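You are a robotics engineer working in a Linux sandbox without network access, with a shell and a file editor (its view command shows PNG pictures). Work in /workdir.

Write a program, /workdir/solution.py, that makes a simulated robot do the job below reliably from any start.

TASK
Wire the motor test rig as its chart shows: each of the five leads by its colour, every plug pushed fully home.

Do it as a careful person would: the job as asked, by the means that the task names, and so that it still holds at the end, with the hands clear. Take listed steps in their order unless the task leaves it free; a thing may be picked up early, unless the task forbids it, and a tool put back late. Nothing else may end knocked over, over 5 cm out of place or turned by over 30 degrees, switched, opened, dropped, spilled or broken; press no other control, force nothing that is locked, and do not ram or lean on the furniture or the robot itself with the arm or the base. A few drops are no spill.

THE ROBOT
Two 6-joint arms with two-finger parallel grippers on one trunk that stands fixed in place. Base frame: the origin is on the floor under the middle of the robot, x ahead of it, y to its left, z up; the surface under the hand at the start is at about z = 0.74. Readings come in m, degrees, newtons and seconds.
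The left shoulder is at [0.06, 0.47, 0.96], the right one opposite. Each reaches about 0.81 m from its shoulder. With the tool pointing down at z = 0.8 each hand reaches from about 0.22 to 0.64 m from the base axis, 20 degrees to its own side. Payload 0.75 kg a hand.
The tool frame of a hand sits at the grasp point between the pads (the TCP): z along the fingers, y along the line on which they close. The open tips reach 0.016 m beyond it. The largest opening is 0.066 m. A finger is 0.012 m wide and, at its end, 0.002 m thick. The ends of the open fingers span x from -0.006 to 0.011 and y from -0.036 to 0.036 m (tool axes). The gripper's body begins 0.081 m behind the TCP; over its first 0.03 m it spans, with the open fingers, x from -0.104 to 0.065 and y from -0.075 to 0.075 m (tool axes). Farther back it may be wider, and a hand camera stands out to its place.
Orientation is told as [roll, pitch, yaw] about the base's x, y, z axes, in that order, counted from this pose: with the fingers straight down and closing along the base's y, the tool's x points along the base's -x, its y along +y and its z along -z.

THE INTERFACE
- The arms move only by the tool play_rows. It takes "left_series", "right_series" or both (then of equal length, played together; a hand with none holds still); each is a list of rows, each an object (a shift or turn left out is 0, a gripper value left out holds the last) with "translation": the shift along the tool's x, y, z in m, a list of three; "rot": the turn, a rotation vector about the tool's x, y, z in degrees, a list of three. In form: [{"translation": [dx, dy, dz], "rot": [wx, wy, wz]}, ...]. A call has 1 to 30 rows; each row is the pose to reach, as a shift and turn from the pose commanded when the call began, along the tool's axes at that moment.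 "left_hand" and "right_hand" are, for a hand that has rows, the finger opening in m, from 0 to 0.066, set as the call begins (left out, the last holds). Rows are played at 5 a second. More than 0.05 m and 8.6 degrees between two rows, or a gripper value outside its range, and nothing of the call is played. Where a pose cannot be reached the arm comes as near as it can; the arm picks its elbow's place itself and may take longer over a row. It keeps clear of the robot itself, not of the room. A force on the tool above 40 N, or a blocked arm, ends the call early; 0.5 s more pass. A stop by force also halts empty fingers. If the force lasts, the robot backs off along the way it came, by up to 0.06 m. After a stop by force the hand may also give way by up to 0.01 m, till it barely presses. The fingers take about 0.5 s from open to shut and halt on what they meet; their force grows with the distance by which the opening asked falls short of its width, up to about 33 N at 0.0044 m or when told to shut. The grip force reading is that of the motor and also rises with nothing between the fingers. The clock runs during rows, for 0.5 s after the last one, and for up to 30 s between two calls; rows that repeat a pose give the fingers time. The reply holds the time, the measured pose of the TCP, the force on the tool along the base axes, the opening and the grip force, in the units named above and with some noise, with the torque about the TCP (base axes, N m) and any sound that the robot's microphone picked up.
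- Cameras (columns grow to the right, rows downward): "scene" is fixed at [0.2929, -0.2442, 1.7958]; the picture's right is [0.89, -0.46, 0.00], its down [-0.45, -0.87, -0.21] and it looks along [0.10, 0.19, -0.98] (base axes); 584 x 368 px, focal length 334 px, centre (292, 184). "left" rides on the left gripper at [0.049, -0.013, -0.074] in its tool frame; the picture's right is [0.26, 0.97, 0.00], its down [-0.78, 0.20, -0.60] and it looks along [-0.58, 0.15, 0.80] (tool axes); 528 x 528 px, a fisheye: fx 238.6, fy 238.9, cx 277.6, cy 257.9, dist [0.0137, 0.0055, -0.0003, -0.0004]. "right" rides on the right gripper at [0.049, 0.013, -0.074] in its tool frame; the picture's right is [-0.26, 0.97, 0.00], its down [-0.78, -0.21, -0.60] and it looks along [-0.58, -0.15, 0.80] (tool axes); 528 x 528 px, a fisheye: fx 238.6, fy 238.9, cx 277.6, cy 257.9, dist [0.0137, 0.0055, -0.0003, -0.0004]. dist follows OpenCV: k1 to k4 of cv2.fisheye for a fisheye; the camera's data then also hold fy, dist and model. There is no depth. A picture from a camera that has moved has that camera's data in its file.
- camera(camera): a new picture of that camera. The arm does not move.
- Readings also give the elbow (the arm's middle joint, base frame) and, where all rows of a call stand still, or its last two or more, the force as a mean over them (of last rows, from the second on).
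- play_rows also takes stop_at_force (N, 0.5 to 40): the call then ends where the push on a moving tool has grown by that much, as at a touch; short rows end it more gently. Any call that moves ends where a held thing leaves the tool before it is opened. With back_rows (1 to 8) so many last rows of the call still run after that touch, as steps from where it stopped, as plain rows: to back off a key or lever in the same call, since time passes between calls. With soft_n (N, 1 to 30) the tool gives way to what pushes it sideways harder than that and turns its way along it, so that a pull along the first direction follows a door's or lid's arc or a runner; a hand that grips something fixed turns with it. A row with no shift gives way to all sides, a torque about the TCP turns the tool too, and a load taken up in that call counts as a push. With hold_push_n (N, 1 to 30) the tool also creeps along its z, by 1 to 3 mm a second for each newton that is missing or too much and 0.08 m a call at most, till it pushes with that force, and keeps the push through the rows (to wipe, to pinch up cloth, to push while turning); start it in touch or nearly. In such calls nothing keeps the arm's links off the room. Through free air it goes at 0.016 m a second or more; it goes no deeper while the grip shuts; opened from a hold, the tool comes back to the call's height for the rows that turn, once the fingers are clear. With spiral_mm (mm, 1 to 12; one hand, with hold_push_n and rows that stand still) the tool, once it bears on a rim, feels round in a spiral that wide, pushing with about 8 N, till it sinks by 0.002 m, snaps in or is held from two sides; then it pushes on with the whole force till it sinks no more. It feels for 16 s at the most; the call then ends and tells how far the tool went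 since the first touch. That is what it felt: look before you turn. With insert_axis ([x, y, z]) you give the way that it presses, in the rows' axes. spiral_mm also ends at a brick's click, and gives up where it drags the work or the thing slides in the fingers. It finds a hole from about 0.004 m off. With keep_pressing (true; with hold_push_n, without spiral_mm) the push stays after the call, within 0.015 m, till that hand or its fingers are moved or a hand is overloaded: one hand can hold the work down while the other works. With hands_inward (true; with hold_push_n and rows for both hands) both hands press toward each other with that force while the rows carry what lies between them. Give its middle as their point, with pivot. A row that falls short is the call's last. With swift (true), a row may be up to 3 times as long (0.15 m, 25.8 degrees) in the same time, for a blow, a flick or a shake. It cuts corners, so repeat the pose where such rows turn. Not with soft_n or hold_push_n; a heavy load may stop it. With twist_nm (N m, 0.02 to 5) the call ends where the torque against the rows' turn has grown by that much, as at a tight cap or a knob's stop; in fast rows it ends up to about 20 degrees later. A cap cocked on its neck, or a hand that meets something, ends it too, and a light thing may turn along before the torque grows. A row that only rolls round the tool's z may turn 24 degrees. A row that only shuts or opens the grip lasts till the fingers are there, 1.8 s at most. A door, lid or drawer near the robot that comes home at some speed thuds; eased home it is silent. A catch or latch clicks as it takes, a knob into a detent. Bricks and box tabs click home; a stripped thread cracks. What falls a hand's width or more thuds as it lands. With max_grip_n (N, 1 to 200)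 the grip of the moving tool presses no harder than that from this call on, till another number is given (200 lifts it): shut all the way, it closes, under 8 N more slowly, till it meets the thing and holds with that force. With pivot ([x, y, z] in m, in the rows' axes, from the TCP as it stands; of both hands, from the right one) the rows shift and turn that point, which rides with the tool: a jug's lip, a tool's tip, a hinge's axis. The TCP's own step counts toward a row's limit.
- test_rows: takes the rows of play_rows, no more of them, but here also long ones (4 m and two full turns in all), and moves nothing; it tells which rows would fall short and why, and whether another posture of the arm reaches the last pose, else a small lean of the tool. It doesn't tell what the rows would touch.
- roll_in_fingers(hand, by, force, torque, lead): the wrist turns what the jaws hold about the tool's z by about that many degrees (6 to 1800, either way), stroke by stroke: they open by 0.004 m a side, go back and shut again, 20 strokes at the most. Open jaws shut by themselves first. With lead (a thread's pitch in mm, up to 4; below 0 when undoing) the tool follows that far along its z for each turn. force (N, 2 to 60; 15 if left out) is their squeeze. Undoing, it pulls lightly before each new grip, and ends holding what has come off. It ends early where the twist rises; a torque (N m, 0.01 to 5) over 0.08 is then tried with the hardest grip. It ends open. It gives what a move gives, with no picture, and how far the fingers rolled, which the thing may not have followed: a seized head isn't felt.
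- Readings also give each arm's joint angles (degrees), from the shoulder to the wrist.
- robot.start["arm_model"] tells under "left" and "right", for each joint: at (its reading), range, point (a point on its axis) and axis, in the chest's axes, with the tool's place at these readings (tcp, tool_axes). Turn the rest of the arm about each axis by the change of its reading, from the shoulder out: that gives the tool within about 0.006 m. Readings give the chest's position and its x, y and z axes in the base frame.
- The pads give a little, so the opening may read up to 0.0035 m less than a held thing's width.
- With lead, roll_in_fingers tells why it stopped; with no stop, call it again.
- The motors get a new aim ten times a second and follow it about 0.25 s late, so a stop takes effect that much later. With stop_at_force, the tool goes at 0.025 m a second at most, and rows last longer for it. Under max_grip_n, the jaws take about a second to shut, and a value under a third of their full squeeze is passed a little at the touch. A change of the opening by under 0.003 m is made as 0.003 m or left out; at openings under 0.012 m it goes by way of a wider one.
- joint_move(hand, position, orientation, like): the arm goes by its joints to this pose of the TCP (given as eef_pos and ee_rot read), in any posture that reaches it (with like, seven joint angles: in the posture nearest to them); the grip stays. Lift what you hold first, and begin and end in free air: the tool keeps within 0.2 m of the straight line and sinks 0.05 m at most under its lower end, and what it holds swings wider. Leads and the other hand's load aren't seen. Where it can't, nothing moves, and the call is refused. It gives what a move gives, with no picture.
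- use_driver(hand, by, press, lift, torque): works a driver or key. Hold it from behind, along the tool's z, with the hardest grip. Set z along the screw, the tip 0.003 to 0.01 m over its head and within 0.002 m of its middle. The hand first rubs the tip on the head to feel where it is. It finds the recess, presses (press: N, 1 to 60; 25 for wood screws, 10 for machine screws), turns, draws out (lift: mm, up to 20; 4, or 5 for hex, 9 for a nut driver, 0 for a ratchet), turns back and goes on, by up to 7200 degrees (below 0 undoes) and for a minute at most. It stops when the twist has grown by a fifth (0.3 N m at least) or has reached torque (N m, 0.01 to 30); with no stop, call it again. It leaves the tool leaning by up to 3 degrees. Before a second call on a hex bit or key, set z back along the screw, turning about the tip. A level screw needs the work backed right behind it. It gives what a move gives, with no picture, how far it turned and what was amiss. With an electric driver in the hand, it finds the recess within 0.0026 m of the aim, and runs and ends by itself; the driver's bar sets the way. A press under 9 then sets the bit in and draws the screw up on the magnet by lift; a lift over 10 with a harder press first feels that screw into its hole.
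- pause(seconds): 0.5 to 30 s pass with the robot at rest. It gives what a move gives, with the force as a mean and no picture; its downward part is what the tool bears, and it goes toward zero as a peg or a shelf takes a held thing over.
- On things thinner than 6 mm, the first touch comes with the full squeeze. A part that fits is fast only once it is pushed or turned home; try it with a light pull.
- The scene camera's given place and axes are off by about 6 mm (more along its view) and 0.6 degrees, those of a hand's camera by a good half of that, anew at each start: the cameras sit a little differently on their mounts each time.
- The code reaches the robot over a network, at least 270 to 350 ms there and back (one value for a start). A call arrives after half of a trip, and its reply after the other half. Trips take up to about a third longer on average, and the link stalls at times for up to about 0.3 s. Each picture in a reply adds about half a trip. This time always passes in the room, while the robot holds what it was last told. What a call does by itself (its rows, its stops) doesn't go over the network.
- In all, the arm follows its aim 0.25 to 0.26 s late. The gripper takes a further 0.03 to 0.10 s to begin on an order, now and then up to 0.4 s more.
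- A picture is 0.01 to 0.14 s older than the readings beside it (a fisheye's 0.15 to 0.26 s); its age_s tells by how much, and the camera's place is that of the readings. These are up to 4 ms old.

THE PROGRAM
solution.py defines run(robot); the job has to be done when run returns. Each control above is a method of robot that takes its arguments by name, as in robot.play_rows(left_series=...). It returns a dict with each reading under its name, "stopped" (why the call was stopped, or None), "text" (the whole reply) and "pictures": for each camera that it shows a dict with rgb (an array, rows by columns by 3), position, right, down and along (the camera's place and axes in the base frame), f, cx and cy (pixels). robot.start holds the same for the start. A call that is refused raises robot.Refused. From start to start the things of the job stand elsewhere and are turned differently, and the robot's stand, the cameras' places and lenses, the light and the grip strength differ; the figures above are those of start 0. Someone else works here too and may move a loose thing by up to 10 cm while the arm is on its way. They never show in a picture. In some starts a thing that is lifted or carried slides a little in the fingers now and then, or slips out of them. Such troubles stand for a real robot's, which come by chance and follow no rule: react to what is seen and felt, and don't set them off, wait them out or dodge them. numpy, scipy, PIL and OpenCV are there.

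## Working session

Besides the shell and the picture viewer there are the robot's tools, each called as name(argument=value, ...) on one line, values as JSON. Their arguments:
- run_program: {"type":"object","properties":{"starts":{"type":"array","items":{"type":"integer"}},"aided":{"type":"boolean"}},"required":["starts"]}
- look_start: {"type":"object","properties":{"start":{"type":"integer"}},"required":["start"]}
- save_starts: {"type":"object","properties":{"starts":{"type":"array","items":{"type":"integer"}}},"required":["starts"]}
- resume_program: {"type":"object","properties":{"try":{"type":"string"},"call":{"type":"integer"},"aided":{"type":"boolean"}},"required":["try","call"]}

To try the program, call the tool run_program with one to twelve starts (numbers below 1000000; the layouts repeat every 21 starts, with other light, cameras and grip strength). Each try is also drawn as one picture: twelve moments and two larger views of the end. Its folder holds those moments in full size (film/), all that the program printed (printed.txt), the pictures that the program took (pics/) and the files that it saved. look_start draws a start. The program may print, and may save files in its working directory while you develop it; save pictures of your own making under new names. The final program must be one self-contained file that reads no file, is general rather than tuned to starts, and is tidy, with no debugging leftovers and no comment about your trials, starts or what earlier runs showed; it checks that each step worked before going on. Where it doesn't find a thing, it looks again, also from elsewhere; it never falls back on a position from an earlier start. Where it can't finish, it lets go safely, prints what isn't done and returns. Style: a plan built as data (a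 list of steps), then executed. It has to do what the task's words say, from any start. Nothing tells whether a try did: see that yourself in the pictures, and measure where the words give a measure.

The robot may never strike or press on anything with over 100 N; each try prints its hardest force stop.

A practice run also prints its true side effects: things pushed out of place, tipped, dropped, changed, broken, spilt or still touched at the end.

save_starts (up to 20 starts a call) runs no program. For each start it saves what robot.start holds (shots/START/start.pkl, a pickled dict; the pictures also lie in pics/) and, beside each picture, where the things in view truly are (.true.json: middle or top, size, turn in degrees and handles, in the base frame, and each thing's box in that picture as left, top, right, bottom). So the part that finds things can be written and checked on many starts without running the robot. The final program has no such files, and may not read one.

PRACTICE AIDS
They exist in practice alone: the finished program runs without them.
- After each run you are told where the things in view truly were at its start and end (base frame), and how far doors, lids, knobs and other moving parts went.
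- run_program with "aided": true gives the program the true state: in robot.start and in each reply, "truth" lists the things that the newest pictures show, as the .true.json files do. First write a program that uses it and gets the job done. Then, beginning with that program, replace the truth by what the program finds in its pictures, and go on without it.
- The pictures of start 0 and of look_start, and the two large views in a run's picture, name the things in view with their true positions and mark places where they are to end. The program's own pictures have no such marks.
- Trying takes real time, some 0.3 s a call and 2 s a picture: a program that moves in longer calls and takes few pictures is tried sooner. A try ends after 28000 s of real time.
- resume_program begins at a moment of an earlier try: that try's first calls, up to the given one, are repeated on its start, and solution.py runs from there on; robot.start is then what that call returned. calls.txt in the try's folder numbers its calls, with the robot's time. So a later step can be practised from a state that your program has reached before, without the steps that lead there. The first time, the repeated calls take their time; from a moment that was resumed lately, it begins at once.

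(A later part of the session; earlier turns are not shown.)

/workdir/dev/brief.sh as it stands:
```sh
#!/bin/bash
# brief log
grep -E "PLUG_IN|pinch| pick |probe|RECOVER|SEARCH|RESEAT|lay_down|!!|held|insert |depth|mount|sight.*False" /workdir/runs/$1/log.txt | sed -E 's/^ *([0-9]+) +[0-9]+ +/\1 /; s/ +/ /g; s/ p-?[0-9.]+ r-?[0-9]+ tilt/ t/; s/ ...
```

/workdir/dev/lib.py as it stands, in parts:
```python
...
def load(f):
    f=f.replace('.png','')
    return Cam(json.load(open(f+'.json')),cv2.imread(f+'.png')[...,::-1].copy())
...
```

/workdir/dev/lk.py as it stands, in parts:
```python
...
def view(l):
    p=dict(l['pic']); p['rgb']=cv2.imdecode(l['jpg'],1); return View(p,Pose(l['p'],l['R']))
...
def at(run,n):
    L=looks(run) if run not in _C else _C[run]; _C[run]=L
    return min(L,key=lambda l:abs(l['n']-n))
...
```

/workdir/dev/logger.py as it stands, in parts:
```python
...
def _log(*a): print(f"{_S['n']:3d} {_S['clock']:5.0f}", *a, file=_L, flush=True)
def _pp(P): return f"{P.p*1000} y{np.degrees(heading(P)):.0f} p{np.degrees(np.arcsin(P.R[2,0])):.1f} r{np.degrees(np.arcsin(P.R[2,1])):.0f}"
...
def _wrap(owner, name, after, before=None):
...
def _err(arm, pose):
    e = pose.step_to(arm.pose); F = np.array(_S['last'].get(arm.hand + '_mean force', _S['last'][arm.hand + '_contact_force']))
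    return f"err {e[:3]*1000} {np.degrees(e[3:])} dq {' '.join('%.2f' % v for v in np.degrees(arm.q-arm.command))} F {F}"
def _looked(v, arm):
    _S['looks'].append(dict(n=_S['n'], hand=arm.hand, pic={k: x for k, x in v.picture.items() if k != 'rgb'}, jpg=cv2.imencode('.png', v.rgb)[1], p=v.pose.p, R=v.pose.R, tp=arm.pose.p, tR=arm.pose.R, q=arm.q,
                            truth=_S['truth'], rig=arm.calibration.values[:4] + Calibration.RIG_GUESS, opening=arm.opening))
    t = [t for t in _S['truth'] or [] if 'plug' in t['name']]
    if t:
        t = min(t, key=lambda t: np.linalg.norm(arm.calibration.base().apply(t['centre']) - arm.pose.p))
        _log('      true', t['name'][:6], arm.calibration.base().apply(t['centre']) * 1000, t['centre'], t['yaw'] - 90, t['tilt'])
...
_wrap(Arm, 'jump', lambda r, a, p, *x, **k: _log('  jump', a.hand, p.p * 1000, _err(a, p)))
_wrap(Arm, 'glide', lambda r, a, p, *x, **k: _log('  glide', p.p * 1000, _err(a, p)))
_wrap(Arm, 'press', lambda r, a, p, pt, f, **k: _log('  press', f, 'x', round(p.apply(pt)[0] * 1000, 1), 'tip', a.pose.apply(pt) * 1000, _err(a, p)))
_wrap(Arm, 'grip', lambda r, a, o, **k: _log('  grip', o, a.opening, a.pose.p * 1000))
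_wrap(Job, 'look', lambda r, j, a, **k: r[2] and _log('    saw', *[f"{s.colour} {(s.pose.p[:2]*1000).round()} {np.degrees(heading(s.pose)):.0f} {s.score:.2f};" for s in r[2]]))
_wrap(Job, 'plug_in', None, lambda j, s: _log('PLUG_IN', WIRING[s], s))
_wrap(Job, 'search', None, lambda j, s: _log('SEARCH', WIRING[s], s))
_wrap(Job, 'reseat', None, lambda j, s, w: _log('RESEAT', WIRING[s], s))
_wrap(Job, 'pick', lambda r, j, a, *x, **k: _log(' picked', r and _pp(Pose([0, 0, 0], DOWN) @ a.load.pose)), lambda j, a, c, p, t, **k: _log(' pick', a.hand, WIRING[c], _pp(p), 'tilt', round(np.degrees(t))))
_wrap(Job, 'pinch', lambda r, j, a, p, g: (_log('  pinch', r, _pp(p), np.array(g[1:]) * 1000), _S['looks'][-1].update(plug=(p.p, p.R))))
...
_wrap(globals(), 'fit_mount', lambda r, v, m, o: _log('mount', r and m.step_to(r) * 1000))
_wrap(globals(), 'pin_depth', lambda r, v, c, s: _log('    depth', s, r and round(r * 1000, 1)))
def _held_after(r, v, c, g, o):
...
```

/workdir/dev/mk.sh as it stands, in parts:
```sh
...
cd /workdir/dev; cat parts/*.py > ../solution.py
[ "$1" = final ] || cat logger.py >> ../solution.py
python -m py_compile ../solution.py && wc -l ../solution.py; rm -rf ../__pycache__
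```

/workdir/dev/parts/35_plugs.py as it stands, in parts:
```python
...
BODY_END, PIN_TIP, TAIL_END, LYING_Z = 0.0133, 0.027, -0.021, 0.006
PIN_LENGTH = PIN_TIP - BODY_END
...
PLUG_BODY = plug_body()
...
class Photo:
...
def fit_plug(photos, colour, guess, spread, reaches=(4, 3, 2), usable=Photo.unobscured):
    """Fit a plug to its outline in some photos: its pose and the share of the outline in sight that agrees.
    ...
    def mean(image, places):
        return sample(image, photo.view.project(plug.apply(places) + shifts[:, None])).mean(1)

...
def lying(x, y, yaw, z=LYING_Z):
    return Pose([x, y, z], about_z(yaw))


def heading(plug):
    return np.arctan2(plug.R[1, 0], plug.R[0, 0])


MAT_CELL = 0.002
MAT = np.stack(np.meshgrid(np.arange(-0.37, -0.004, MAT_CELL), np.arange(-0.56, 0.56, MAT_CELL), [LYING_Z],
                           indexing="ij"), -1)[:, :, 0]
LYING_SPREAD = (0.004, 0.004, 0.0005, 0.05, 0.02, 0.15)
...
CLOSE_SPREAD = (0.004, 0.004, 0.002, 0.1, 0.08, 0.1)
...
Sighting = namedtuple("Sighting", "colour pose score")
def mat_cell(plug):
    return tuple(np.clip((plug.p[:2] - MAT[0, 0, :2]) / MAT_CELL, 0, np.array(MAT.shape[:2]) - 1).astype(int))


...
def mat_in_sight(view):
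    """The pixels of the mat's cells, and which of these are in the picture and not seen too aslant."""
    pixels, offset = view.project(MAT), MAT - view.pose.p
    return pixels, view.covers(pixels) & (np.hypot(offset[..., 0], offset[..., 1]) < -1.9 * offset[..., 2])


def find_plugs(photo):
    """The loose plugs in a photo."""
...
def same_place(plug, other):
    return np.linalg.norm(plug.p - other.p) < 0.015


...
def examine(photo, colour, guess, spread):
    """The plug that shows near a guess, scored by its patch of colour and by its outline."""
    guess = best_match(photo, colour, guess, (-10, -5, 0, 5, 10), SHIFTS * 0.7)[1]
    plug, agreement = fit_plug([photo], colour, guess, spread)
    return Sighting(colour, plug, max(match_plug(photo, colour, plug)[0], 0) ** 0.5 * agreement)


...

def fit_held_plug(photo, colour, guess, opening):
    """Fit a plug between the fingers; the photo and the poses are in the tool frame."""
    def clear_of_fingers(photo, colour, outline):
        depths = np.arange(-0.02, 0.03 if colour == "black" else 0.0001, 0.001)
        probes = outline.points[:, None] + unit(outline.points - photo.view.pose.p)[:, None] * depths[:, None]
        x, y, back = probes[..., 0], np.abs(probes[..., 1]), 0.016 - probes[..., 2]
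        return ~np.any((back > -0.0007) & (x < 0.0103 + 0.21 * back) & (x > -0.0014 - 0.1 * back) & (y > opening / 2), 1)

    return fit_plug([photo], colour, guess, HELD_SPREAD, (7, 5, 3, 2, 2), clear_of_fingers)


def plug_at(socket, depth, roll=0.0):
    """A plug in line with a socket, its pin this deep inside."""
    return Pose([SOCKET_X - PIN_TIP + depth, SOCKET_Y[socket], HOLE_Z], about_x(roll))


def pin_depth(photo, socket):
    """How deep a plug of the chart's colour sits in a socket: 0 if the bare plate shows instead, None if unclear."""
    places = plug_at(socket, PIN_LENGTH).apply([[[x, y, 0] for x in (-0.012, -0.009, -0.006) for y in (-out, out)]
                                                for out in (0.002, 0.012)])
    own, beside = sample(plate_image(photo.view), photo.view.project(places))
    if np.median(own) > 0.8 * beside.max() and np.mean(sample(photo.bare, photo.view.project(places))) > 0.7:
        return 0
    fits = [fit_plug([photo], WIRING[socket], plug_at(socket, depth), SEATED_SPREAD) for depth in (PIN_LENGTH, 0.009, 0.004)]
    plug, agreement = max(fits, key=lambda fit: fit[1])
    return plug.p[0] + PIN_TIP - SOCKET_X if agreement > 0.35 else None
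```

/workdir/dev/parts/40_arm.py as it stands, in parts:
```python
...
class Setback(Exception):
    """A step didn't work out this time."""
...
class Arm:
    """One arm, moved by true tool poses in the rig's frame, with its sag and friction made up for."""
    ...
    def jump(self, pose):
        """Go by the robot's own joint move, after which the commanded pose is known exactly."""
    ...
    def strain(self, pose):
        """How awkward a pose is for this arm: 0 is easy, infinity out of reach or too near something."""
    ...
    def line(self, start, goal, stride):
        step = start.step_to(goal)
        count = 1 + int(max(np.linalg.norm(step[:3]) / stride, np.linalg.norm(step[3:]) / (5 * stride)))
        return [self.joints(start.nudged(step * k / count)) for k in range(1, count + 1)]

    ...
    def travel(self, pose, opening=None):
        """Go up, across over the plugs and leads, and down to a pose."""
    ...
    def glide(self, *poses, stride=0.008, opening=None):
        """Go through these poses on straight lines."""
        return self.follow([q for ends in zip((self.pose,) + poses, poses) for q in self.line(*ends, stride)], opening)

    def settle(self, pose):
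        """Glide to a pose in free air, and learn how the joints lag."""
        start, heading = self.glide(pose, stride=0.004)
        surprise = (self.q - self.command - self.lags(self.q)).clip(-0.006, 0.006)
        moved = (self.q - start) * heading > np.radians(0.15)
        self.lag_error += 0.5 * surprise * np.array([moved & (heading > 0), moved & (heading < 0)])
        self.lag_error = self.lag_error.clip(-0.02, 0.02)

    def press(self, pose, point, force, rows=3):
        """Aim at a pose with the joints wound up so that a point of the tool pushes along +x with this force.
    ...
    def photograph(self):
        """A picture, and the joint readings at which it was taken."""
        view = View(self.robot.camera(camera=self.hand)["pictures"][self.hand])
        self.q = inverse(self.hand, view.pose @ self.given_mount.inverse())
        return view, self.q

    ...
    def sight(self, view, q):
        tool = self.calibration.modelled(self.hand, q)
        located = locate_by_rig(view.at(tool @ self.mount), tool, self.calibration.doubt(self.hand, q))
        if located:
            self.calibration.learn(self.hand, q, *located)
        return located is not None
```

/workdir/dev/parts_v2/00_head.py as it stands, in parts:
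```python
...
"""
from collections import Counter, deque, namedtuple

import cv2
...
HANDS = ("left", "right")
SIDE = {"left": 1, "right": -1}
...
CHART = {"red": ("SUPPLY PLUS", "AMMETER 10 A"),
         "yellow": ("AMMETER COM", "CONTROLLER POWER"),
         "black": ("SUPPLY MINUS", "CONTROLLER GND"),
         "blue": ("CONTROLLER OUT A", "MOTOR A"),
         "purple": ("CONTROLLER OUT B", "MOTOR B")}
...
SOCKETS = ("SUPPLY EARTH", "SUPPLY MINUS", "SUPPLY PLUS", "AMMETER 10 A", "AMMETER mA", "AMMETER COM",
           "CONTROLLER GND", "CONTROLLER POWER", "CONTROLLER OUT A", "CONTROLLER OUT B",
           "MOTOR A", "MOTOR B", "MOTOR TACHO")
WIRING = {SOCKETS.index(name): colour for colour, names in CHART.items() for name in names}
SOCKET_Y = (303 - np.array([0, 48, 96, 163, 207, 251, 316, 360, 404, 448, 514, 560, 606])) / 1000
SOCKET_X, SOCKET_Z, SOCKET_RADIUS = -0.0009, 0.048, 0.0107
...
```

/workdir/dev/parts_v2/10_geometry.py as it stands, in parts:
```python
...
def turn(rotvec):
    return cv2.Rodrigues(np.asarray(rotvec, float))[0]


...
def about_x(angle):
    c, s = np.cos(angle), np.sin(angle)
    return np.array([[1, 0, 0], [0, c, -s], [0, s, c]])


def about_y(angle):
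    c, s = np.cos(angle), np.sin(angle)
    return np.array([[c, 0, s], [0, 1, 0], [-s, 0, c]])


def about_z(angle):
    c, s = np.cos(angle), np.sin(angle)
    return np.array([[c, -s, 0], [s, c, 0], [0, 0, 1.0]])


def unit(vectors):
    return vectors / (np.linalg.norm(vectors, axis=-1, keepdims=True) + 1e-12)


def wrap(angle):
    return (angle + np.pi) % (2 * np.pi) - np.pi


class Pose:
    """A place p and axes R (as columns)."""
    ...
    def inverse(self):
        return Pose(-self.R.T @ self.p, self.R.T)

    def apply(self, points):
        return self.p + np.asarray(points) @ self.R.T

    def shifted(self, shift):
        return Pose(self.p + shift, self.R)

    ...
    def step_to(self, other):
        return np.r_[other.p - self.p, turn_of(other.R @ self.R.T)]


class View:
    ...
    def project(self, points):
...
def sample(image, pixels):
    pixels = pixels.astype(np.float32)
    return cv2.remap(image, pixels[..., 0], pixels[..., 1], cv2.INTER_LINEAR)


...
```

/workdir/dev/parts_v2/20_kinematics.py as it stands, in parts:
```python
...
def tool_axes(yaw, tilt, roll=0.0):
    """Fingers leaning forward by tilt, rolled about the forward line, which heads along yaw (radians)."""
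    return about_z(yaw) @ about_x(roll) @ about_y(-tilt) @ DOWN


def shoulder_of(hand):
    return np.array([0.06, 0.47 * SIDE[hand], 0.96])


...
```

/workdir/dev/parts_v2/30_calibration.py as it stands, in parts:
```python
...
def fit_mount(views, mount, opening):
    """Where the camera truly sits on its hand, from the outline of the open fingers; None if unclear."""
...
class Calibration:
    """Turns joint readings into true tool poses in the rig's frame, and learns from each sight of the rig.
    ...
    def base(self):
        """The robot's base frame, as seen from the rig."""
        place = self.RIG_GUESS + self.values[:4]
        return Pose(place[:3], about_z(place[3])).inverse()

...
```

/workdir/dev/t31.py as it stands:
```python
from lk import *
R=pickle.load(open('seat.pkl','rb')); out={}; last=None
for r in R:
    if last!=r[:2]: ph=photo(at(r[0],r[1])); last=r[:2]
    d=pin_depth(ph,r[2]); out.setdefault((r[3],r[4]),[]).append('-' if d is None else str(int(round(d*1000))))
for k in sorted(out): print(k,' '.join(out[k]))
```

```bash
cd /workdir/dev; python - <<'E'
p='parts/35_plugs.py'; s=open(p).read()
s=s.replace("plug, agreement = max(fits, key=lambda fit: fit[1])\n    return plug.p[0]","plug, agreement = max(fits, key=lambda fit: fit[1] + 30 * fit[0].p[0])\n    return plug.p[0]")
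open(p,'w').write(s)
p='parts/00_head.py'; s=open(p).read()
s=s.replace("from collections import Counter, deque, namedtuple\n","from collections import Counter, namedtuple\nfrom itertools import permutations\n")
open(p,'w').write(s)
E
python t31.py | grep True
cat > parts/50_job.py <<'E'


# ---------------------------------------------------------------- grips

FINGERTIP = np.array([[0.0096, 0, 0.016], [-0.0007, 0, 0.016]])
TIP, TAIL = np.array([PIN_TIP, 0, 0]), np.array([TAIL_END, 0, 0])
TILTS, ROLLS = np.radians([30, 25, 35, 20, 40, 45, 15, 50]), np.radians([0, 6, 12, 18, 24, -6, -12])
GRIPPED = (0.0095, 0.0122)
HOVER, OVER_PLUG, OVER_LEAD = 0.058, 0.017, 0.005

# ahead: of the body's middle; raised: the fingertips' height over the plug's underside.
Grip = namedtuple("Grip", "tilt ahead opening raised", defaults=(-0.002, 0.026, 0.0015))
Load = namedtuple("Load", "colour pose")
Way = namedtuple("Way", "cost hand tilt")


def tool_on(plug, grip):
    """The tool's pose for this grip on a plug."""
    R = tool_axes(heading(plug), grip.tilt + np.arcsin(plug.R[2, 0]))
    lowest = min(FINGERTIP @ R.T, key=lambda corner: corner[2])
    return Pose(plug.p + grip.ahead * plug.R[:, 0] + [0, 0, grip.raised - LYING_Z] - lowest, R)


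def held_by(grip):
    """A plug's pose in the tool frame for this grip."""
    plug = lying(0, 0, 0)
    return tool_on(plug, grip).inverse() @ plug


def squared(held):
    """A held plug lies flat between the pads."""
    return Pose(held.p * [1, 0, 1], about_y(np.arctan2(-held.R[2, 0], held.R[0, 0])))


def leads_at(photo, plug, along, across, up):
    """How much a photo shows of leads on a grid of places round a plug, the plug itself apart."""
    places = np.stack(np.meshgrid(along, across, up), -1).reshape(-1, 3)
    pixels = photo.view.project(lying(*plug.p[:2], heading(plug), plug.p[2]).apply(places))
    own = cv2.convexHull(photo.view.project(plug.apply(PLUG_BODY * [1.1, 1.15, 1.15])).astype(np.float32))
    beside = [cv2.pointPolygonTest(own, (float(u), float(v)), False) < 0 for u, v in pixels]
    return sample(photo.leads, pixels[None])[0] * beside


def crowding(photos, plug, grip):
    """The share of the fingers' way that leads on the mat take up; higher ones show elsewhere in each photo."""
    along, out = grip.ahead + np.linspace(-0.002, 0.009, 6), np.linspace(0.0075, grip.opening / 2 + 0.003, 9)
    return np.min([leads_at(photo, plug, along, np.r_[out, -out], [-0.003]) for photo in photos], 0).mean()


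def entry_over(photo, plug):
    """How far to the left of a plug shut fingers best go down between the leads that hang over it."""
    def cost(aside):
        taken = leads_at(photo, plug, [-0.003, 0.002, 0.007], aside + np.array([-0.002, 0, 0.002]),
                         np.arange(0.012, 0.046, 0.004))
        return taken.mean() + 8 * abs(aside)

    return min((0, 0.004, -0.004, 0.007, -0.007), key=cost)


def distance_to(point, start, end):
    """From a point to a stretch of line."""
    along = end - start
    return np.linalg.norm(start + along * np.clip((point - start) @ along / (along @ along), 0, 1) - point)


# ---------------------------------------------------------------- the job

# Viewpoints of the left hand, mirrored for the right one: x, y, z, and yaw, tilt and roll in degrees.
CALIBRATION_VIEWS = ((-0.14, 0.14, 0.17, 0, 45, -15), (-0.12, 0.2, 0.15, -15, 30, 0), (-0.08, 0.12, 0.11, 10, 40, 0),
                     (-0.1, 0.25, 0.13, -25, 40, 10), (-0.16, 0.1, 0.12, 20, 50, 0), (-0.09, 0.18, 0.1, 0, 35, 0))
SURVEY_VIEWS = ((-0.15, 0.11, 0.15, 0, 13, 0), (-0.15, 0.3, 0.15, 0, 10, 0))
FURTHER_VIEWS = ((-0.07, 0.27, 0.12, 0, 12, 0), (-0.15, 0.03, 0.12, -20, 22, 0), (-0.07, 0.1, 0.12, 0, 22, 0),
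                 (-0.13, 0.42, 0.15, 20, 5, 0), (-0.24, 0.34, 0.15, 0, 5, 0), (-0.24, 0.12, 0.15, 0, 8, 0))
# Viewpoints on a socket: x, the way to the hand's own side, z and the tilt in degrees.
SOCKET_VIEWS = ((-0.04, -0.02, 0.12, 35), (-0.04, 0.04, 0.11, 35), (-0.07, 0.01, 0.1, 45))

STANDOFF = 0.028
# The pin tries for the hole at these heights; each group starts with a new look at the plug.
PROBES = ((0, 0, 0.0011, -0.0011), (0, 0.002, -0.002, 0))
PUSHES = (12, 15, 18, 21)
DETOUR = 6  # what a direct way may cost above the best one before the plug is laid down nearer instead
RELAYS = [Way(((tilt - 0.3) / 0.4) ** 2, hand, tilt) for hand in HANDS for tilt in np.radians(range(-30, 61, 10))]


class Job:
    """What is known of the rig and the leads, and the actions that the plan's steps name."""

    def __init__(self, robot):
        self.calibration = Calibration()
        self.arms = {hand: Arm(robot, hand, self.calibration) for hand in HANDS}
        self.loose = {colour: [] for colour in CHART}
        self.cluttered = np.zeros(MAT.shape[:2], bool)
        self.seated = set()     # sockets whose plugs have snapped home
        self.confirmed = set()  # those of them that have been inspected since the last one went in
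        self.half_in = {}       # sockets whose plugs need another push, with the pin's depth
        self.failed = Counter()

    def open_sockets(self, colour):
        return [s for s in sorted(WIRING) if WIRING[s] == colour and s not in self.seated and s not in self.half_in]

    # ------------------------------------------------------------ looking

    def look(self, arm):
        """Take a photo and note the loose plugs in it; those that should show and don't lose credit."""
        photo = arm.look()
        pixels, clear = mat_in_sight(photo.view)
        clear &= sample(photo.fingers, pixels) < 0.5
        self.cluttered[clear] = sample(photo.leads, pixels)[clear] > 0.5
        seen = [self.reconciled(s) for s in find_plugs(photo) if not self.is_in_socket(photo.view, s)]
        for known in self.loose.values():
            known[:] = [s._replace(score=0.6 * s.score) if clear[mat_cell(s.pose)] else s for s in known]
        for sighting in seen:
            self.remember(sighting)
        return photo, seen

    def reconciled(self, sighting):
        """A sighting, unless a better one had the same plug the other way round."""
        for old in self.loose[sighting.colour]:
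            if same_place(old.pose, sighting.pose) and old.score > sighting.score \
                    and old.pose.R[:, 0] @ sighting.pose.R[:, 0] < -0.9:
                return old._replace(score=sighting.score)
        return sighting

    def is_in_socket(self, view, sighting):
        ray = unit(sighting.pose.p - view.pose.p)
        return any(np.linalg.norm(np.cross(plug_at(socket, PIN_LENGTH).p - view.pose.p, ray)) < 0.012
                   for socket in self.seated | set(self.half_in) if WIRING[socket] == sighting.colour)

    def remember(self, sighting):
        self.forget(sighting.colour, sighting.pose)
        self.loose[sighting.colour].append(sighting)

    def forget(self, colour, plug):
        self.loose[colour] = [s for s in self.loose[colour] if not same_place(s.pose, plug)]

    def loose_plugs(self, colour):
        """The likeliest poses of a lead's loose plugs, from left to right."""
        likely = sorted(self.loose[colour], key=lambda s: -s.score)[:len(self.open_sockets(colour))]
        return sorted((s.pose for s in likely), key=lambda plug: -plug.p[1])

    @staticmethod
    def own_side(hand, x, y, z, yaw, tilt, roll):
        side = SIDE[hand]
        return Pose([x, y * side, z], tool_axes(*np.radians([yaw * side, tilt, roll * side])))

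    def rest_pose(self, hand):
        return self.calibration.base() @ self.own_side(hand, 0.33, 0.35, 0.96, 0, 10, 0)

    def take(self, hand):
        """This hand's arm, once the other one is out of its way."""
        for other in HANDS:
            if other != hand:
                self.park(other)
        return self.arms[hand]

    def ready(self, hand):
        self.arms[hand].jump(self.rest_pose(hand))

    def park(self, hand):
        arm, rest = self.arms[hand], self.rest_pose(hand)
        if np.linalg.norm(arm.pose.p - rest.p) > 0.04:
            arm.travel(rest)

    def calibrate(self, hand):
        """Find the camera's seat on the hand, then the rig, from as many viewpoints as it takes."""
        arm, pending, sighted, mount = self.take(hand), [], 0, None
        for viewpoint in CALIBRATION_VIEWS:
            pose = self.own_side(hand, *viewpoint)
            if arm.strain(pose) == np.inf:
                continue
            arm.travel(pose, opening=0.066)
            pending.append(arm.photograph())
            if mount is None and len(pending) > 1:
                mount = fit_mount([view for view, _ in pending], arm.given_mount, arm.opening)
            if mount is not None:
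                arm.mount = mount
                sighted += sum(arm.sight(view, q) for view, q in pending)
                pending = []
            if sighted >= 3:
                return
        raise Setback(f"the {hand} camera can't make out " + ("its fingers" if mount is None else "the rig"))

    def look_from(self, hand, viewpoint):
        pose = self.own_side(hand, *viewpoint)
        if self.arms[hand].strain(pose) < np.inf:
            self.take(hand).travel(pose, opening=0.066)
            self.look(self.arms[hand])

    def survey(self, hand):
        for viewpoint in SURVEY_VIEWS:
            self.look_from(hand, viewpoint)

    def search(self, colour, count):
        """Look from more and more places until so many loose plugs of a lead are known."""
        middle = np.mean([SOCKET_Y[s] for s in WIRING if WIRING[s] == colour])
        for viewpoints in (SURVEY_VIEWS, FURTHER_VIEWS):
            for hand in sorted(HANDS, key=lambda hand: -SIDE[hand] * middle):
                for viewpoint in viewpoints:
                    if len(self.loose[colour]) < count:
                        self.look_from(hand, viewpoint)
        if not self.loose[colour]:
            raise Setback(f"no loose {colour} plug is in sight")

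    # ------------------------------------------------------------ choosing

    def covering(self, colour, other):
        """How much a lead, once wired, will hang over the loose plugs of another one."""
        plugs = self.loose_plugs(colour)
        ends = [np.array([TAIL_END, SOCKET_Y[s]]) for s in WIRING if WIRING[s] == colour]
        middle, span = np.mean(ends, 0), np.linalg.norm(ends[0] - ends[1])
        origin = np.mean([plug.apply([-0.2, 0, 0])[:2] for plug in plugs], 0) if plugs else middle - [1, 0]
        bend = middle + unit(origin - middle) * 0.45 * np.sqrt(0.45 ** 2 - span ** 2)
        gaps = [min(distance_to(plug.p[:2], end, bend) for end in ends) for plug in self.loose_plugs(other)]
        return sum(np.exp(-(gap / 0.05) ** 2) for gap in gaps)

    def lead_order(self):
        """The leads still to wire, so that as few plugs as can be have to be fetched from under wired ones."""
        colours = [c for c in CHART if any(WIRING[s] == c for s in set(WIRING) - self.seated)]
        cover = {pair: self.covering(*pair) for pair in permutations(colours, 2)}
        return min(permutations(colours), key=lambda order: sum(
            cover[first, later] for k, first in enumerate(order) for later in order[k + 1:]))

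    def next_end(self, colour):
        """The socket to fill next and its plug: the shortest way that doesn't lay the lead over its other plug."""
        sockets, plugs = self.open_sockets(colour), self.loose_plugs(colour)
        if len(plugs) == 1:
            return min(sockets, key=lambda s: abs(SOCKET_Y[s] - plugs[0].p[1])), plugs[0]

        def cost(k):
            inward = (SOCKET_Y[sockets[k]] - plugs[1 - k].p[1]) * (2 * k - 1)
            return abs(SOCKET_Y[sockets[k]] - plugs[k].p[1]) + (inward > -0.04)

        k = min((0, 1), key=cost)
        return sockets[k], plugs[k]

    def best_roll(self, arm, socket, held):
        """The roll about the pin with which an arm reaches a socket most easily: (cost, roll)."""
        def cost(roll):
            poses = (plug_at(socket, depth, roll) @ held.inverse() for depth in (PIN_LENGTH, -STANDOFF))
            return max(arm.strain(pose) for pose in poses) + (roll / 0.3) ** 2

        return min((cost(roll), roll) for roll in -SIDE[arm.hand] * ROLLS)

    def ways_into(self, socket):
        """The hands and tilts that can put a plug into a socket, easiest first."""
        ways = []
        for hand, arm in self.arms.items():
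            lever = abs(SOCKET_Y[socket] - self.calibration.base().apply(shoulder_of(hand))[1])
            for tilt in TILTS:
                cost = ((tilt - TILTS[0]) / 0.22) ** 2 + (max(lever - 0.44, 0) / 0.04) ** 2
                ways.append(Way(cost + self.best_roll(arm, socket, held_by(Grip(tilt)))[0], hand, tilt))
        if min(ways).cost == np.inf:
            raise Setback("the socket is out of reach")
        return sorted(way for way in ways if way.cost < min(ways).cost + DETOUR)

    def easiest_pick(self, plug, ways):
        """Of these ways the best one once picking this plug up is counted in."""
        def with_pick(way):
            arm, tool = self.arms[way.hand], tool_on(plug, Grip(way.tilt))
            return way._replace(cost=way.cost + max(arm.strain(tool), arm.strain(tool.shifted([0, 0, HOVER]))))

        return min(map(with_pick, ways))

    def free_spot(self, arm, near, ways=None):
        """A clear place near a pose to lay the held plug down; if ways are given, one of them reaches it with ease."""
        room = cv2.distanceTransform(np.uint8(~self.cluttered), cv2.DIST_L2, 5) * MAT_CELL
        grid = np.s_[80:-35:10, ::10]
        spots = MAT[grid].reshape(-1, 3)
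        cost = np.hypot(2 * (spots[:, 0] - near.p[0]), spots[:, 1] - near.p[1]) + 8 * np.maximum(0.025 - room[grid].ravel(), 0)
        for x, y, _ in spots[np.argsort(cost)]:
            for yaw in heading(near).clip(-1, 1) + np.radians([0, -20, 20]):
                spot = lying(x, y, yaw)
                if arm.strain(spot @ arm.load.pose.inverse()) < 2 and (
                        ways is None or self.easiest_pick(spot, ways).cost < ways[0].cost + DETOUR / 4):
                    return spot
        raise Setback("there is no place to lay the plug down")

    # ------------------------------------------------------------ fetching a plug

    def plug_in(self, colour):
        """Bring one more plug of a lead to its socket, by way of the mat if one grip won't do."""
        for socket in list(self.half_in):
            if WIRING[socket] == colour:
                return self.reseat(socket)
        if not self.open_sockets(colour):
            return
        self.search(colour, len(self.open_sockets(colour)))
        for _ in range(8):
            self.search(colour, 1)
            socket, plug = self.next_end(colour)
            ways = self.ways_into(socket)
            way = self.easiest_pick(plug, ways)
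            direct = way.cost < ways[0].cost + DETOUR
            if not direct:
                way = self.easiest_pick(plug, RELAYS)
            if way.cost == np.inf:
                self.forget(colour, plug)
                continue
            arm = self.take(way.hand)
            if not self.pick(arm, colour, plug, way.tilt):
                continue
            if direct and self.best_roll(arm, socket, arm.load.pose)[0] < np.inf:
                return self.insert(arm, socket)
            self.lay_down(arm, self.free_spot(arm, plug, ways))
        raise Setback("the plug couldn't be picked up")

    def pick(self, arm, colour, plug, tilt):
        """Take a plug off the mat; False if it isn't where it was or the grip fails.

        The fingers go down shut and open just over the plug, which parts the leads that hang there.
        """
        arm.travel(tool_on(plug, Grip(tilt)).shifted([0, 0, HOVER]), opening=0)
        above, plug = self.find_again(arm, colour, plug)
        if plug is None:
            return False
        tool = tool_on(plug, Grip(tilt, raised=OVER_PLUG))
        entry = tool.shifted(entry_over(above, plug) * tool.R[:, 1])
        arm.glide(entry.shifted([0, 0, HOVER - OVER_PLUG]), entry)
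        arm.glide(tool, stride=0.002, opening=Grip(tilt).opening)
        photos = above, arm.look()
        plug = plug_from_close(photos, colour, plug)
        if plug is None or not any(self.pinch(arm, plug, grip) for grip in self.grips_for(photos, colour, plug, tilt)):
            arm.glide(arm.pose.shifted([0, 0, 0.03]))
            return False
        self.forget(colour, plug)
        arm.load = Load(colour, squared(arm.pose.inverse() @ plug))
        back = -0.024 * about_z(heading(plug))[:, 0]
        back[0] = min(back[0], -0.045 - plug.apply([TIP, TAIL])[:, 0].max())
        arm.glide(arm.pose.shifted(0.3 * back + [0, 0, 0.005]), arm.pose.shifted(back + [0, 0, 0.012]), stride=0.006)
        return True

    def find_again(self, arm, colour, plug):
        """A photo from over a plug, and its pose if it still lies as it did, if partly hidden."""
        photo, seen = self.look(arm)
        near = [s for s in seen if s.colour == colour and np.linalg.norm((s.pose.p - plug.p)[:2]) < 0.03]
        sighting = max(near, key=lambda s: s.score) if near else examine(photo, colour, plug, CLOSE_SPREAD)
        self.forget(colour, plug)
        if sighting.score < 0.15:
            return photo, None
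        self.remember(sighting)
        step = plug.step_to(sighting.pose)
        return photo, sighting.pose if np.linalg.norm(step[:2]) < 0.015 and abs(step[5]) < 0.25 else None

    def grips_for(self, photos, colour, plug, tilt):
        """The grip that keeps the fingers best off other leads, low and then over them, or the other way round."""
        grips = [Grip(tilt, ahead, opening) for ahead in (-0.002, -0.005, 0.001, -0.008) for opening in (0.026, 0.02)]
        grip = min(grips, key=lambda g: crowding(photos, plug, g) + 3 * abs(g.ahead + 0.002) + 2 * (0.026 - g.opening)
                   + 0.15 * self.failed[colour, g.ahead])
        raised = grip._replace(raised=OVER_LEAD)
        yield from (raised, grip) if crowding(photos, plug, grip) > 0.1 else (grip, raised)
        self.failed[colour, grip.ahead] += 1

    def pinch(self, arm, plug, grip):
        """Lower the fingers round a plug and shut them; they open again unless they hold just the plug."""
        tool = tool_on(plug, grip)
        arm.glide(tool.shifted([0, 0, OVER_PLUG - 0.002 - grip.raised]), tool, stride=0.004, opening=grip.opening)
        miss = arm.pose.p - tool.p
        if miss[2] + grip.raised > LYING_Z + 0.0015:
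            return False
        if miss[2] > 0.001 or np.linalg.norm(miss[:2]) > 0.0025:
            arm.glide(tool.shifted(np.r_[-0.5 * miss[:2].clip(-0.003, 0.003), miss[2] - 0.0005]), stride=0.002)
        arm.grip(0)
        if GRIPPED[0] < arm.opening < GRIPPED[1]:
            return True
        arm.grip(grip.opening)
        return False

    def lay_down(self, arm, spot):
        tool = spot @ arm.load.pose.inverse()
        arm.travel(tool.shifted([0, 0, 0.012]))
        arm.glide(tool.shifted([0, 0, 0.0015]), stride=0.004)
        arm.grip(0.024)
        self.remember(Sighting(arm.load.colour, spot, 0.7))
        arm.load = None
        arm.glide(tool.shifted([0, 0, HOVER]), stride=0.012)
        self.look(arm)

    # ------------------------------------------------------------ plugging it in

    @staticmethod
    def tool_at(arm, socket, depth, roll):
        return plug_at(socket, depth, roll) @ arm.load.pose.inverse()

    @staticmethod
    def depth_of(arm):
        return (arm.pose @ arm.load.pose).apply(TIP)[0] - SOCKET_X

    def insert(self, arm, socket):
        """Line the pin up with the socket, feel it in and push it home."""
        roll = self.best_roll(arm, socket, arm.load.pose)[1]
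        for move, heights in zip((arm.travel, arm.glide), PROBES):
            move(self.showing_pose(arm, socket, roll))
            self.check_load(arm)
            for height in heights:
                if self.probe(arm, socket, roll, height):
                    return self.push_home(arm, socket, roll)
        raise Setback("the pin doesn't find the hole")

    def showing_pose(self, arm, socket, roll):
        """Short of the socket, and so low that the camera sees the plug's nose against the plate under it."""
        tool = self.tool_at(arm, socket, -STANDOFF, roll)
        eye, nose = (tool @ arm.mount).p, plug_at(socket, -STANDOFF).apply([BODY_END, 0, LYING_Z])
        backdrop = nose[2] - nose[0] * (nose[2] - eye[2]) / (nose[0] - eye[0])
        return tool.shifted([0, 0, min(SOCKET_Z - SOCKET_RADIUS - 0.003 - backdrop, 0)])

    def check_load(self, arm):
        """See how the plug lies in the fingers now."""
        (colour, before), photo = arm.load, arm.look()
        photo.view = photo.view.at(arm.mount)
        held, agreement = fit_held_plug(photo, colour, before, arm.opening)
        if arm.opening < GRIPPED[0] or agreement < 0.3 or np.linalg.norm(before.step_to(held)[3:]) > 0.22:
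            raise Setback("the plug has slipped in the fingers")
        arm.load = Load(colour, held)

    def probe(self, arm, socket, roll, height):
        """Lead the pin gently to the hole; True if it goes in. A touch on the socket tells where the tip is."""
        far, near, inside = (self.tool_at(arm, socket, depth, roll).shifted([0, 0, height])
                             for depth in (-0.008, -0.0025, 0.0035))
        arm.settle(far)
        arm.settle(near)
        arm.glide(inside, stride=0.004)
        touch = self.depth_of(arm)
        for force, least in ((3, -0.0005), (8, 0.0018)):
            if self.depth_of(arm) < least:
                break
            self.push(arm, socket, roll, force)
        if self.depth_of(arm) > 0.005:
            return True
        sight_line = unit(arm.load.pose.apply(TIP) - arm.mount.p)
        error = np.clip(-0.6 * touch / (arm.pose.R @ sight_line)[0], -0.002, 0.004)
        arm.load = arm.load._replace(pose=arm.load.pose.shifted(error * sight_line))
        return False

    def push(self, arm, socket, roll, force):
        depth = min(self.depth_of(arm) + 0.0025, PIN_LENGTH)
        arm.press(self.tool_at(arm, socket, depth, roll), arm.load.pose.apply(TIP), force)

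    def push_home(self, arm, socket, roll):
        """Push harder and harder until the plug snaps in, and let go of it."""
        arm.snapped = False
        try:
            for force in PUSHES:
                if not arm.snapped:
                    self.push(arm, socket, roll, force)
            arm.press(self.tool_at(arm, socket, min(self.depth_of(arm), PIN_LENGTH), roll), arm.load.pose.p, 0, rows=4)
        except Halted:
            if not arm.snapped:
                raise
        if not arm.snapped:
            raise Setback("the plug didn't snap home")
        arm.grip(0.021)
        arm.load = None
        self.seated.add(socket)
        self.confirmed.clear()
        arm.glide(arm.pose.shifted(about_x(roll) @ [-0.012, 0, 0.03]))
        self.look(arm)

    def reseat(self, socket):
        """Grip a plug that sits partly in its socket and push it home."""
        way = self.ways_into(socket)[0]
        arm, held = self.take(way.hand), held_by(Grip(way.tilt))
        roll = self.best_roll(arm, socket, held)[1]
        plug = plug_at(socket, self.half_in.pop(socket), roll)
        arm.travel((plug @ held.inverse()).shifted(about_x(roll) @ [-0.008, 0, 0.025]), opening=0.026)
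        arm.look()
        arm.glide(plug @ held.inverse(), stride=0.004)
        arm.grip(0)
        arm.load = Load(WIRING[socket], squared(arm.pose.inverse() @ plug))
        if arm.opening < GRIPPED[0]:
            raise Setback("there is no plug to grip")
        self.push_home(arm, socket, roll)

    def inspect(self, socket):
        """See that a plug which snapped home still sits there; its neighbours are checked on the way."""
        if socket not in self.seated:
            return
        hand, readings = self.ways_into(socket)[0].hand, []
        for x, aside, z, tilt in SOCKET_VIEWS:
            poses = [self.own_side(hand, x, SIDE[hand] * SOCKET_Y[socket] + aside, z, 0, tilt, -roll) for roll in (0, 12, 24)]
            pose = min(poses, key=self.arms[hand].strain)
            if socket in self.confirmed or self.arms[hand].strain(pose) == np.inf:
                continue
            self.take(hand).travel(pose, opening=0.066)
            photo = self.arms[hand].look()
            depths = {s: pin_depth(photo, s) for s in self.seated if abs(SOCKET_Y[s] - pose.p[1]) < 0.11}
            self.confirmed |= {s for s, depth in depths.items() if depth and depth > PIN_LENGTH - 0.0025}
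            readings += [] if depths[socket] is None else [depths[socket]]
        if socket in self.confirmed or len(readings) < 2:
            self.confirmed.add(socket)
            return
        self.seated.remove(socket)
        if min(readings) > 0:
            self.half_in[socket] = np.median(readings)

    def recover(self):
        """Back away from the rig and lay down whatever is held."""
        for arm in self.arms.values():
            try:
                if arm.load and self.depth_of(arm) > -0.02:
                    arm.glide(arm.pose.shifted([-0.025 - self.depth_of(arm), 0, 0]), stride=0.004)
                if arm.load and arm.opening > 0.006:
                    self.lay_down(arm, self.free_spot(arm, lying(-0.11, arm.pose.p[1], 0)))
                elif arm.opening < 0.016:
                    arm.load = None
                    arm.grip(0.026)
            except Setback as setback:
                print(f"the {arm.hand} hand couldn't free itself: {setback}")


# ---------------------------------------------------------------- the plan

Step = namedtuple("Step", "action subject tries", defaults=(3,))

PREPARATION = [Step("ready", "left"), Step("ready", "right"), Step("calibrate", "left"), Step("survey", "left"),
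               Step("calibrate", "right"), Step("survey", "right")]
INSPECTION = [Step("inspect", socket) for socket in sorted(WIRING)]
FINISH = [Step("park", hand) for hand in HANDS]


def wiring_steps(job):
    """Lead by lead, both plugs in turn."""
    return [Step("plug_in", colour) for colour in job.lead_order() for _ in CHART[colour]]


def attempt(job, step):
    for _ in range(step.tries):
        try:
            getattr(job, step.action)(step.subject)
            return True
        except Setback as setback:
            print(f"{step.action} {step.subject}: {setback}")
            job.recover()
    return False


def execute(job, plan):
    """Do the steps in turn; True if all worked."""
    return all([attempt(job, step) for step in plan])


def run(robot):
    job = Job(robot)
    if execute(job, PREPARATION):
        for _ in range(3):
            execute(job, wiring_steps(job) + INSPECTION)
            if job.confirmed == set(WIRING):
                break
    job.recover()
    execute(job, FINISH)
    missing = [f"{WIRING[socket]} in {SOCKETS[socket]}" for socket in sorted(set(WIRING) - job.confirmed)]
    print("Not done: " + ", ".join(missing) if missing else "All ten plugs are home.")
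E
python - <<'E'
p='parts/35_plugs.py'; s=open(p).read()
s=s.replace('''def fit_held_plug(''','''def plug_from_close(photos, colour, guess):
    """A plug's pose from a photo above it and a close one, which together tell its height; None if they don't fit."""
    plug, agreement = fit_plug(photos, colour, guess, CLOSE_SPREAD)
    if plug.p[2] < LYING_Z + 0.0025 or agreement < 0.3:
        sight_line = plug.p - photos[-1].view.pose.p
        x, y, _ = plug.p + sight_line * (LYING_Z - plug.p[2]) / sight_line[2]
        flat = examine(photos[-1], colour, lying(x, y, heading(plug)), LYING_SPREAD)
        if flat.score > 0.3:
            return flat.pose
    return plug if agreement > 0.3 else None


def fit_held_plug(''')
open(p,'w').write(s)

p='logger.py'; s=open(p).read()
s=s.replace("def _looked(v, arm):\n","def _looked(ph, arm):\n    v = ph.view\n")
s=s.replace("_wrap(Arm, 'glide', lambda r, a, p, *x, **k: _log('  glide', p.p * 1000, _err(a, p)))","_wrap(Arm, 'glide', lambda r, a, *p, **k: _log('  glide', p[-1].p * 1000, _err(a, p[-1])))")
s=s.replace("r[2] and _log('    saw'","r[1] and _log('    saw'").replace("for s in r[2]]))","for s in r[1]]))").replace("{(s.pose.p[:2]*1000).round()}","{(s.pose.p*1000).round()}")
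s=s.replace("_log('PLUG_IN', WIRING[s], s))","_log('PLUG_IN', s, j.open_sockets(s)))")
s=s.replace("_wrap(Job, 'search', None, lambda j, s: _log('SEARCH', WIRING[s], s))","_wrap(Job, 'search', None, lambda j, c, n: len(j.loose[c]) < n and _log('SEARCH', c, n))\n_wrap(Job, 'lead_order', lambda r, j: _log('ORDER', *r))\n_wrap(Job, 'inspect', lambda r, j, s: s not in j.confirmed and _log('UNCONFIRMED', s))")
s=s.replace("lambda j, s, w: _log('RESEAT'","lambda j, s: _log('RESEAT'")
s=s.replace("a.hand, WIRING[c], _pp(p), 'tilt'","a.hand, c, _pp(p), 'tilt'")
s=s.replace("lambda r, v, c, s: _log('    depth', s, r and round(r * 1000, 1)))","lambda r, v, s: _log('    depth', s, r and round(r * 1000, 1)))\n_wrap(globals(), 'entry_over', lambda r, *a: r and _log('  entry', r * 1000))\n_wrap(globals(), 'plug_from_close', lambda r, ph, c, g: _log('  close', r and _pp(r), 'from', _pp(g)))\n_wrap(Job, 'find_again', lambda r, *a: r[1] is None and _log('  moved'))")
open(p,'w').write(s)
E
sed -i 's/PLUG_IN|pinch| pick /PLUG_IN|ORDER|UNCONF|entry|moved|close None|pinch| pick /; s/|held|insert |depth|mount|sight.\*False/|held|insert |mount/' brief.sh; ./mk.sh
cat > t32.py <<'E'
from core import *
lay=pickle.load(open('lay.pkl','rb')); rig=pickle.load(open('rigs.pkl','rb'))
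class R: pass
for k in range(20):
    r=R(); r.start=pickle.load(open(f'/workdir/shots/{k}/start.pkl','rb')); r.start.setdefault('text','')
    j=Job(r); y=rig[k][1] if k!=3 else 0.022; j.calibration.values[:2]=[0.543-0.53,y]; B=j.calibration.base()
    for t in lay[k]:
        if 'plug' in t['name']:
            p=B.apply(t['centre']); j.remember(Sighting(t['name'].split()[0],lying(p[0]-0.005,p[1],wrap(np.radians(t['yaw']-90))),1))
    out=[]
    for c in j.lead_order():
        P=j.loose_plugs(c)
        if len(P)<2: out.append(c+'?'); continue
        first=j.next_end(c)[0]; o=c+':'
        for s,p in sorted(zip(j.open_sockets(c),P),key=lambda a:a[0]!=first):
            W=j.ways_into(s); w=j.easiest_pick(p,W); o+=f" {s}{w.hand[0] if w.cost<W[0].cost+DETOUR else 'RELAY(%d)'%(p.p[1]*1000)}"
        out.append(o)
    print(k,y,' | '.join(out))
E
time python t32.py
```

```text
('black', True) 13 13 12 13 13 12 13 13 13 14 12 10 14 13 13 13 14 12 14 14 14 14 -
('blue', True) 13 13 13 14 13 14 14 14 13 14 14 14 14 13 14 8 13 10 13 13 13
('purple', True) 14 13 13 13 13 13 14 13 14 14 14 14 14 13
('red', True) 14 14 13 13 14 13 13 13 13 13 14 13 13 13 13 13 13 13 14 14 14 - 15 - 15 14 13 13 13 14 12
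('yellow', True) 14 14 14 13 14 14 14 14 13 13 13 13 13 13 14 14 15 14 13 14 14 14 14 14 14 14 14 14 14
1594 ../solution.py
0 -0.028 red: 2l 3l | yellow: 5r 7r | blue: 10r 8r | purple? | black: 1l 6RELAY(212)
1 -0.004 red: 2l 3l | yellow: 5l 7r | blue: 8r 10r | purple: 11r 9RELAY(63) | black: 1l 6l
2 0.012 red: 2l 3l | yellow: 5l 7r | blue: 8r 10r | purple: 11r 9r | black: 6l 1l
3 0.022 yellow: 5RELAY(-110) 7r | blue: 8r 10r | purple: 11r 9RELAY(61) | red: 2l 3l | black: 6l 1l
4 0.022000000000000002 red: 2l 3l | yellow: 5RELAY(-120) 7r | blue: 8r 10r | purple: 11r 9RELAY(55) | black: 6l 1l
5 -0.04 red: 2l 3l | yellow: 5r 7r | blue: 8r 10r | purple: 11r 9r | black: 1l 6RELAY(168)
6 0.02 purple: 11r 9r | red: 2l 3l | yellow: 5RELAY(-80) 7r | blue: 8r 10r | black: 6l 1l
7 -0.036000000000000004 red: 2l 3l | yellow: 5r 7r | blue: 8r 10r | purple: 11r 9r | black: 1l 6RELAY(162)
8 0.022000000000000002 red: 2l 3l | yellow: 5RELAY(-116) 7r | blue: 10r 8r | purple: 11r 9RELAY(39) | black: 1l 6l
9 0.008000000000000004 red: 2l 3l | yellow: 5RELAY(-112) 7r | blue: 8r 10r | purple: 11r 9r | black: 6l 1l
10 -0.104 purple: 11r 9r | red: 2l 3r | yellow: 5r 7r | blue: 8r 10r | black: 6RELAY(222) 1l
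11 0.08600000000000001 yellow: 5l 7r | blue: 8r 10r | purple: 11RELAY(5) 9RELAY(92) | black: 1l 6l | red: 2l 3l
12 -0.034 purple: 11r 9RELAY(133) | black: 6RELAY(218) 1l | red: 2l 3l | yellow: 5l 7r | blue: 8r 10r
13 0.0019999999999999983 yellow: 7r 5l | blue: 10r 8r | purple: 11r 9RELAY(87) | red: 3l 2l | black: 6l 1l
14 0.022000000000000002 yellow: 5RELAY(-200) 7r | blue: 10r 8r | purple: 11r 9r | red: 2l 3l | black: 1l 6l
15 0.004 purple: 11r 9r | red: 2l 3l | yellow: 5RELAY(-187) 7r | blue: 8r 10r | black: 6l 1l
16 0.06 yellow: 5l 7r | blue: 8r 10r | purple: 11r 9RELAY(52) | red: 2l 3l | black: 6l 1l
17 0.068 red: 2l 3l | yellow: 5l 7l | blue: 8r 10r | purple: 11r 9RELAY(55) | black: 6l 1l
18 0.006000000000000002 red: 2l 3l | yellow: 5RELAY(-53) 7r | blue: 8r 10r | purple? | black: 6l 1l
19 0.0019999999999999983 yellow: 5RELAY(-106) 7r | blue: 8r 10r | purple: 11r 9r | red: 2l 3l | black: 6l 1l
real	0m32.560s
user	0m32.709s
sys	0m0.040s
```

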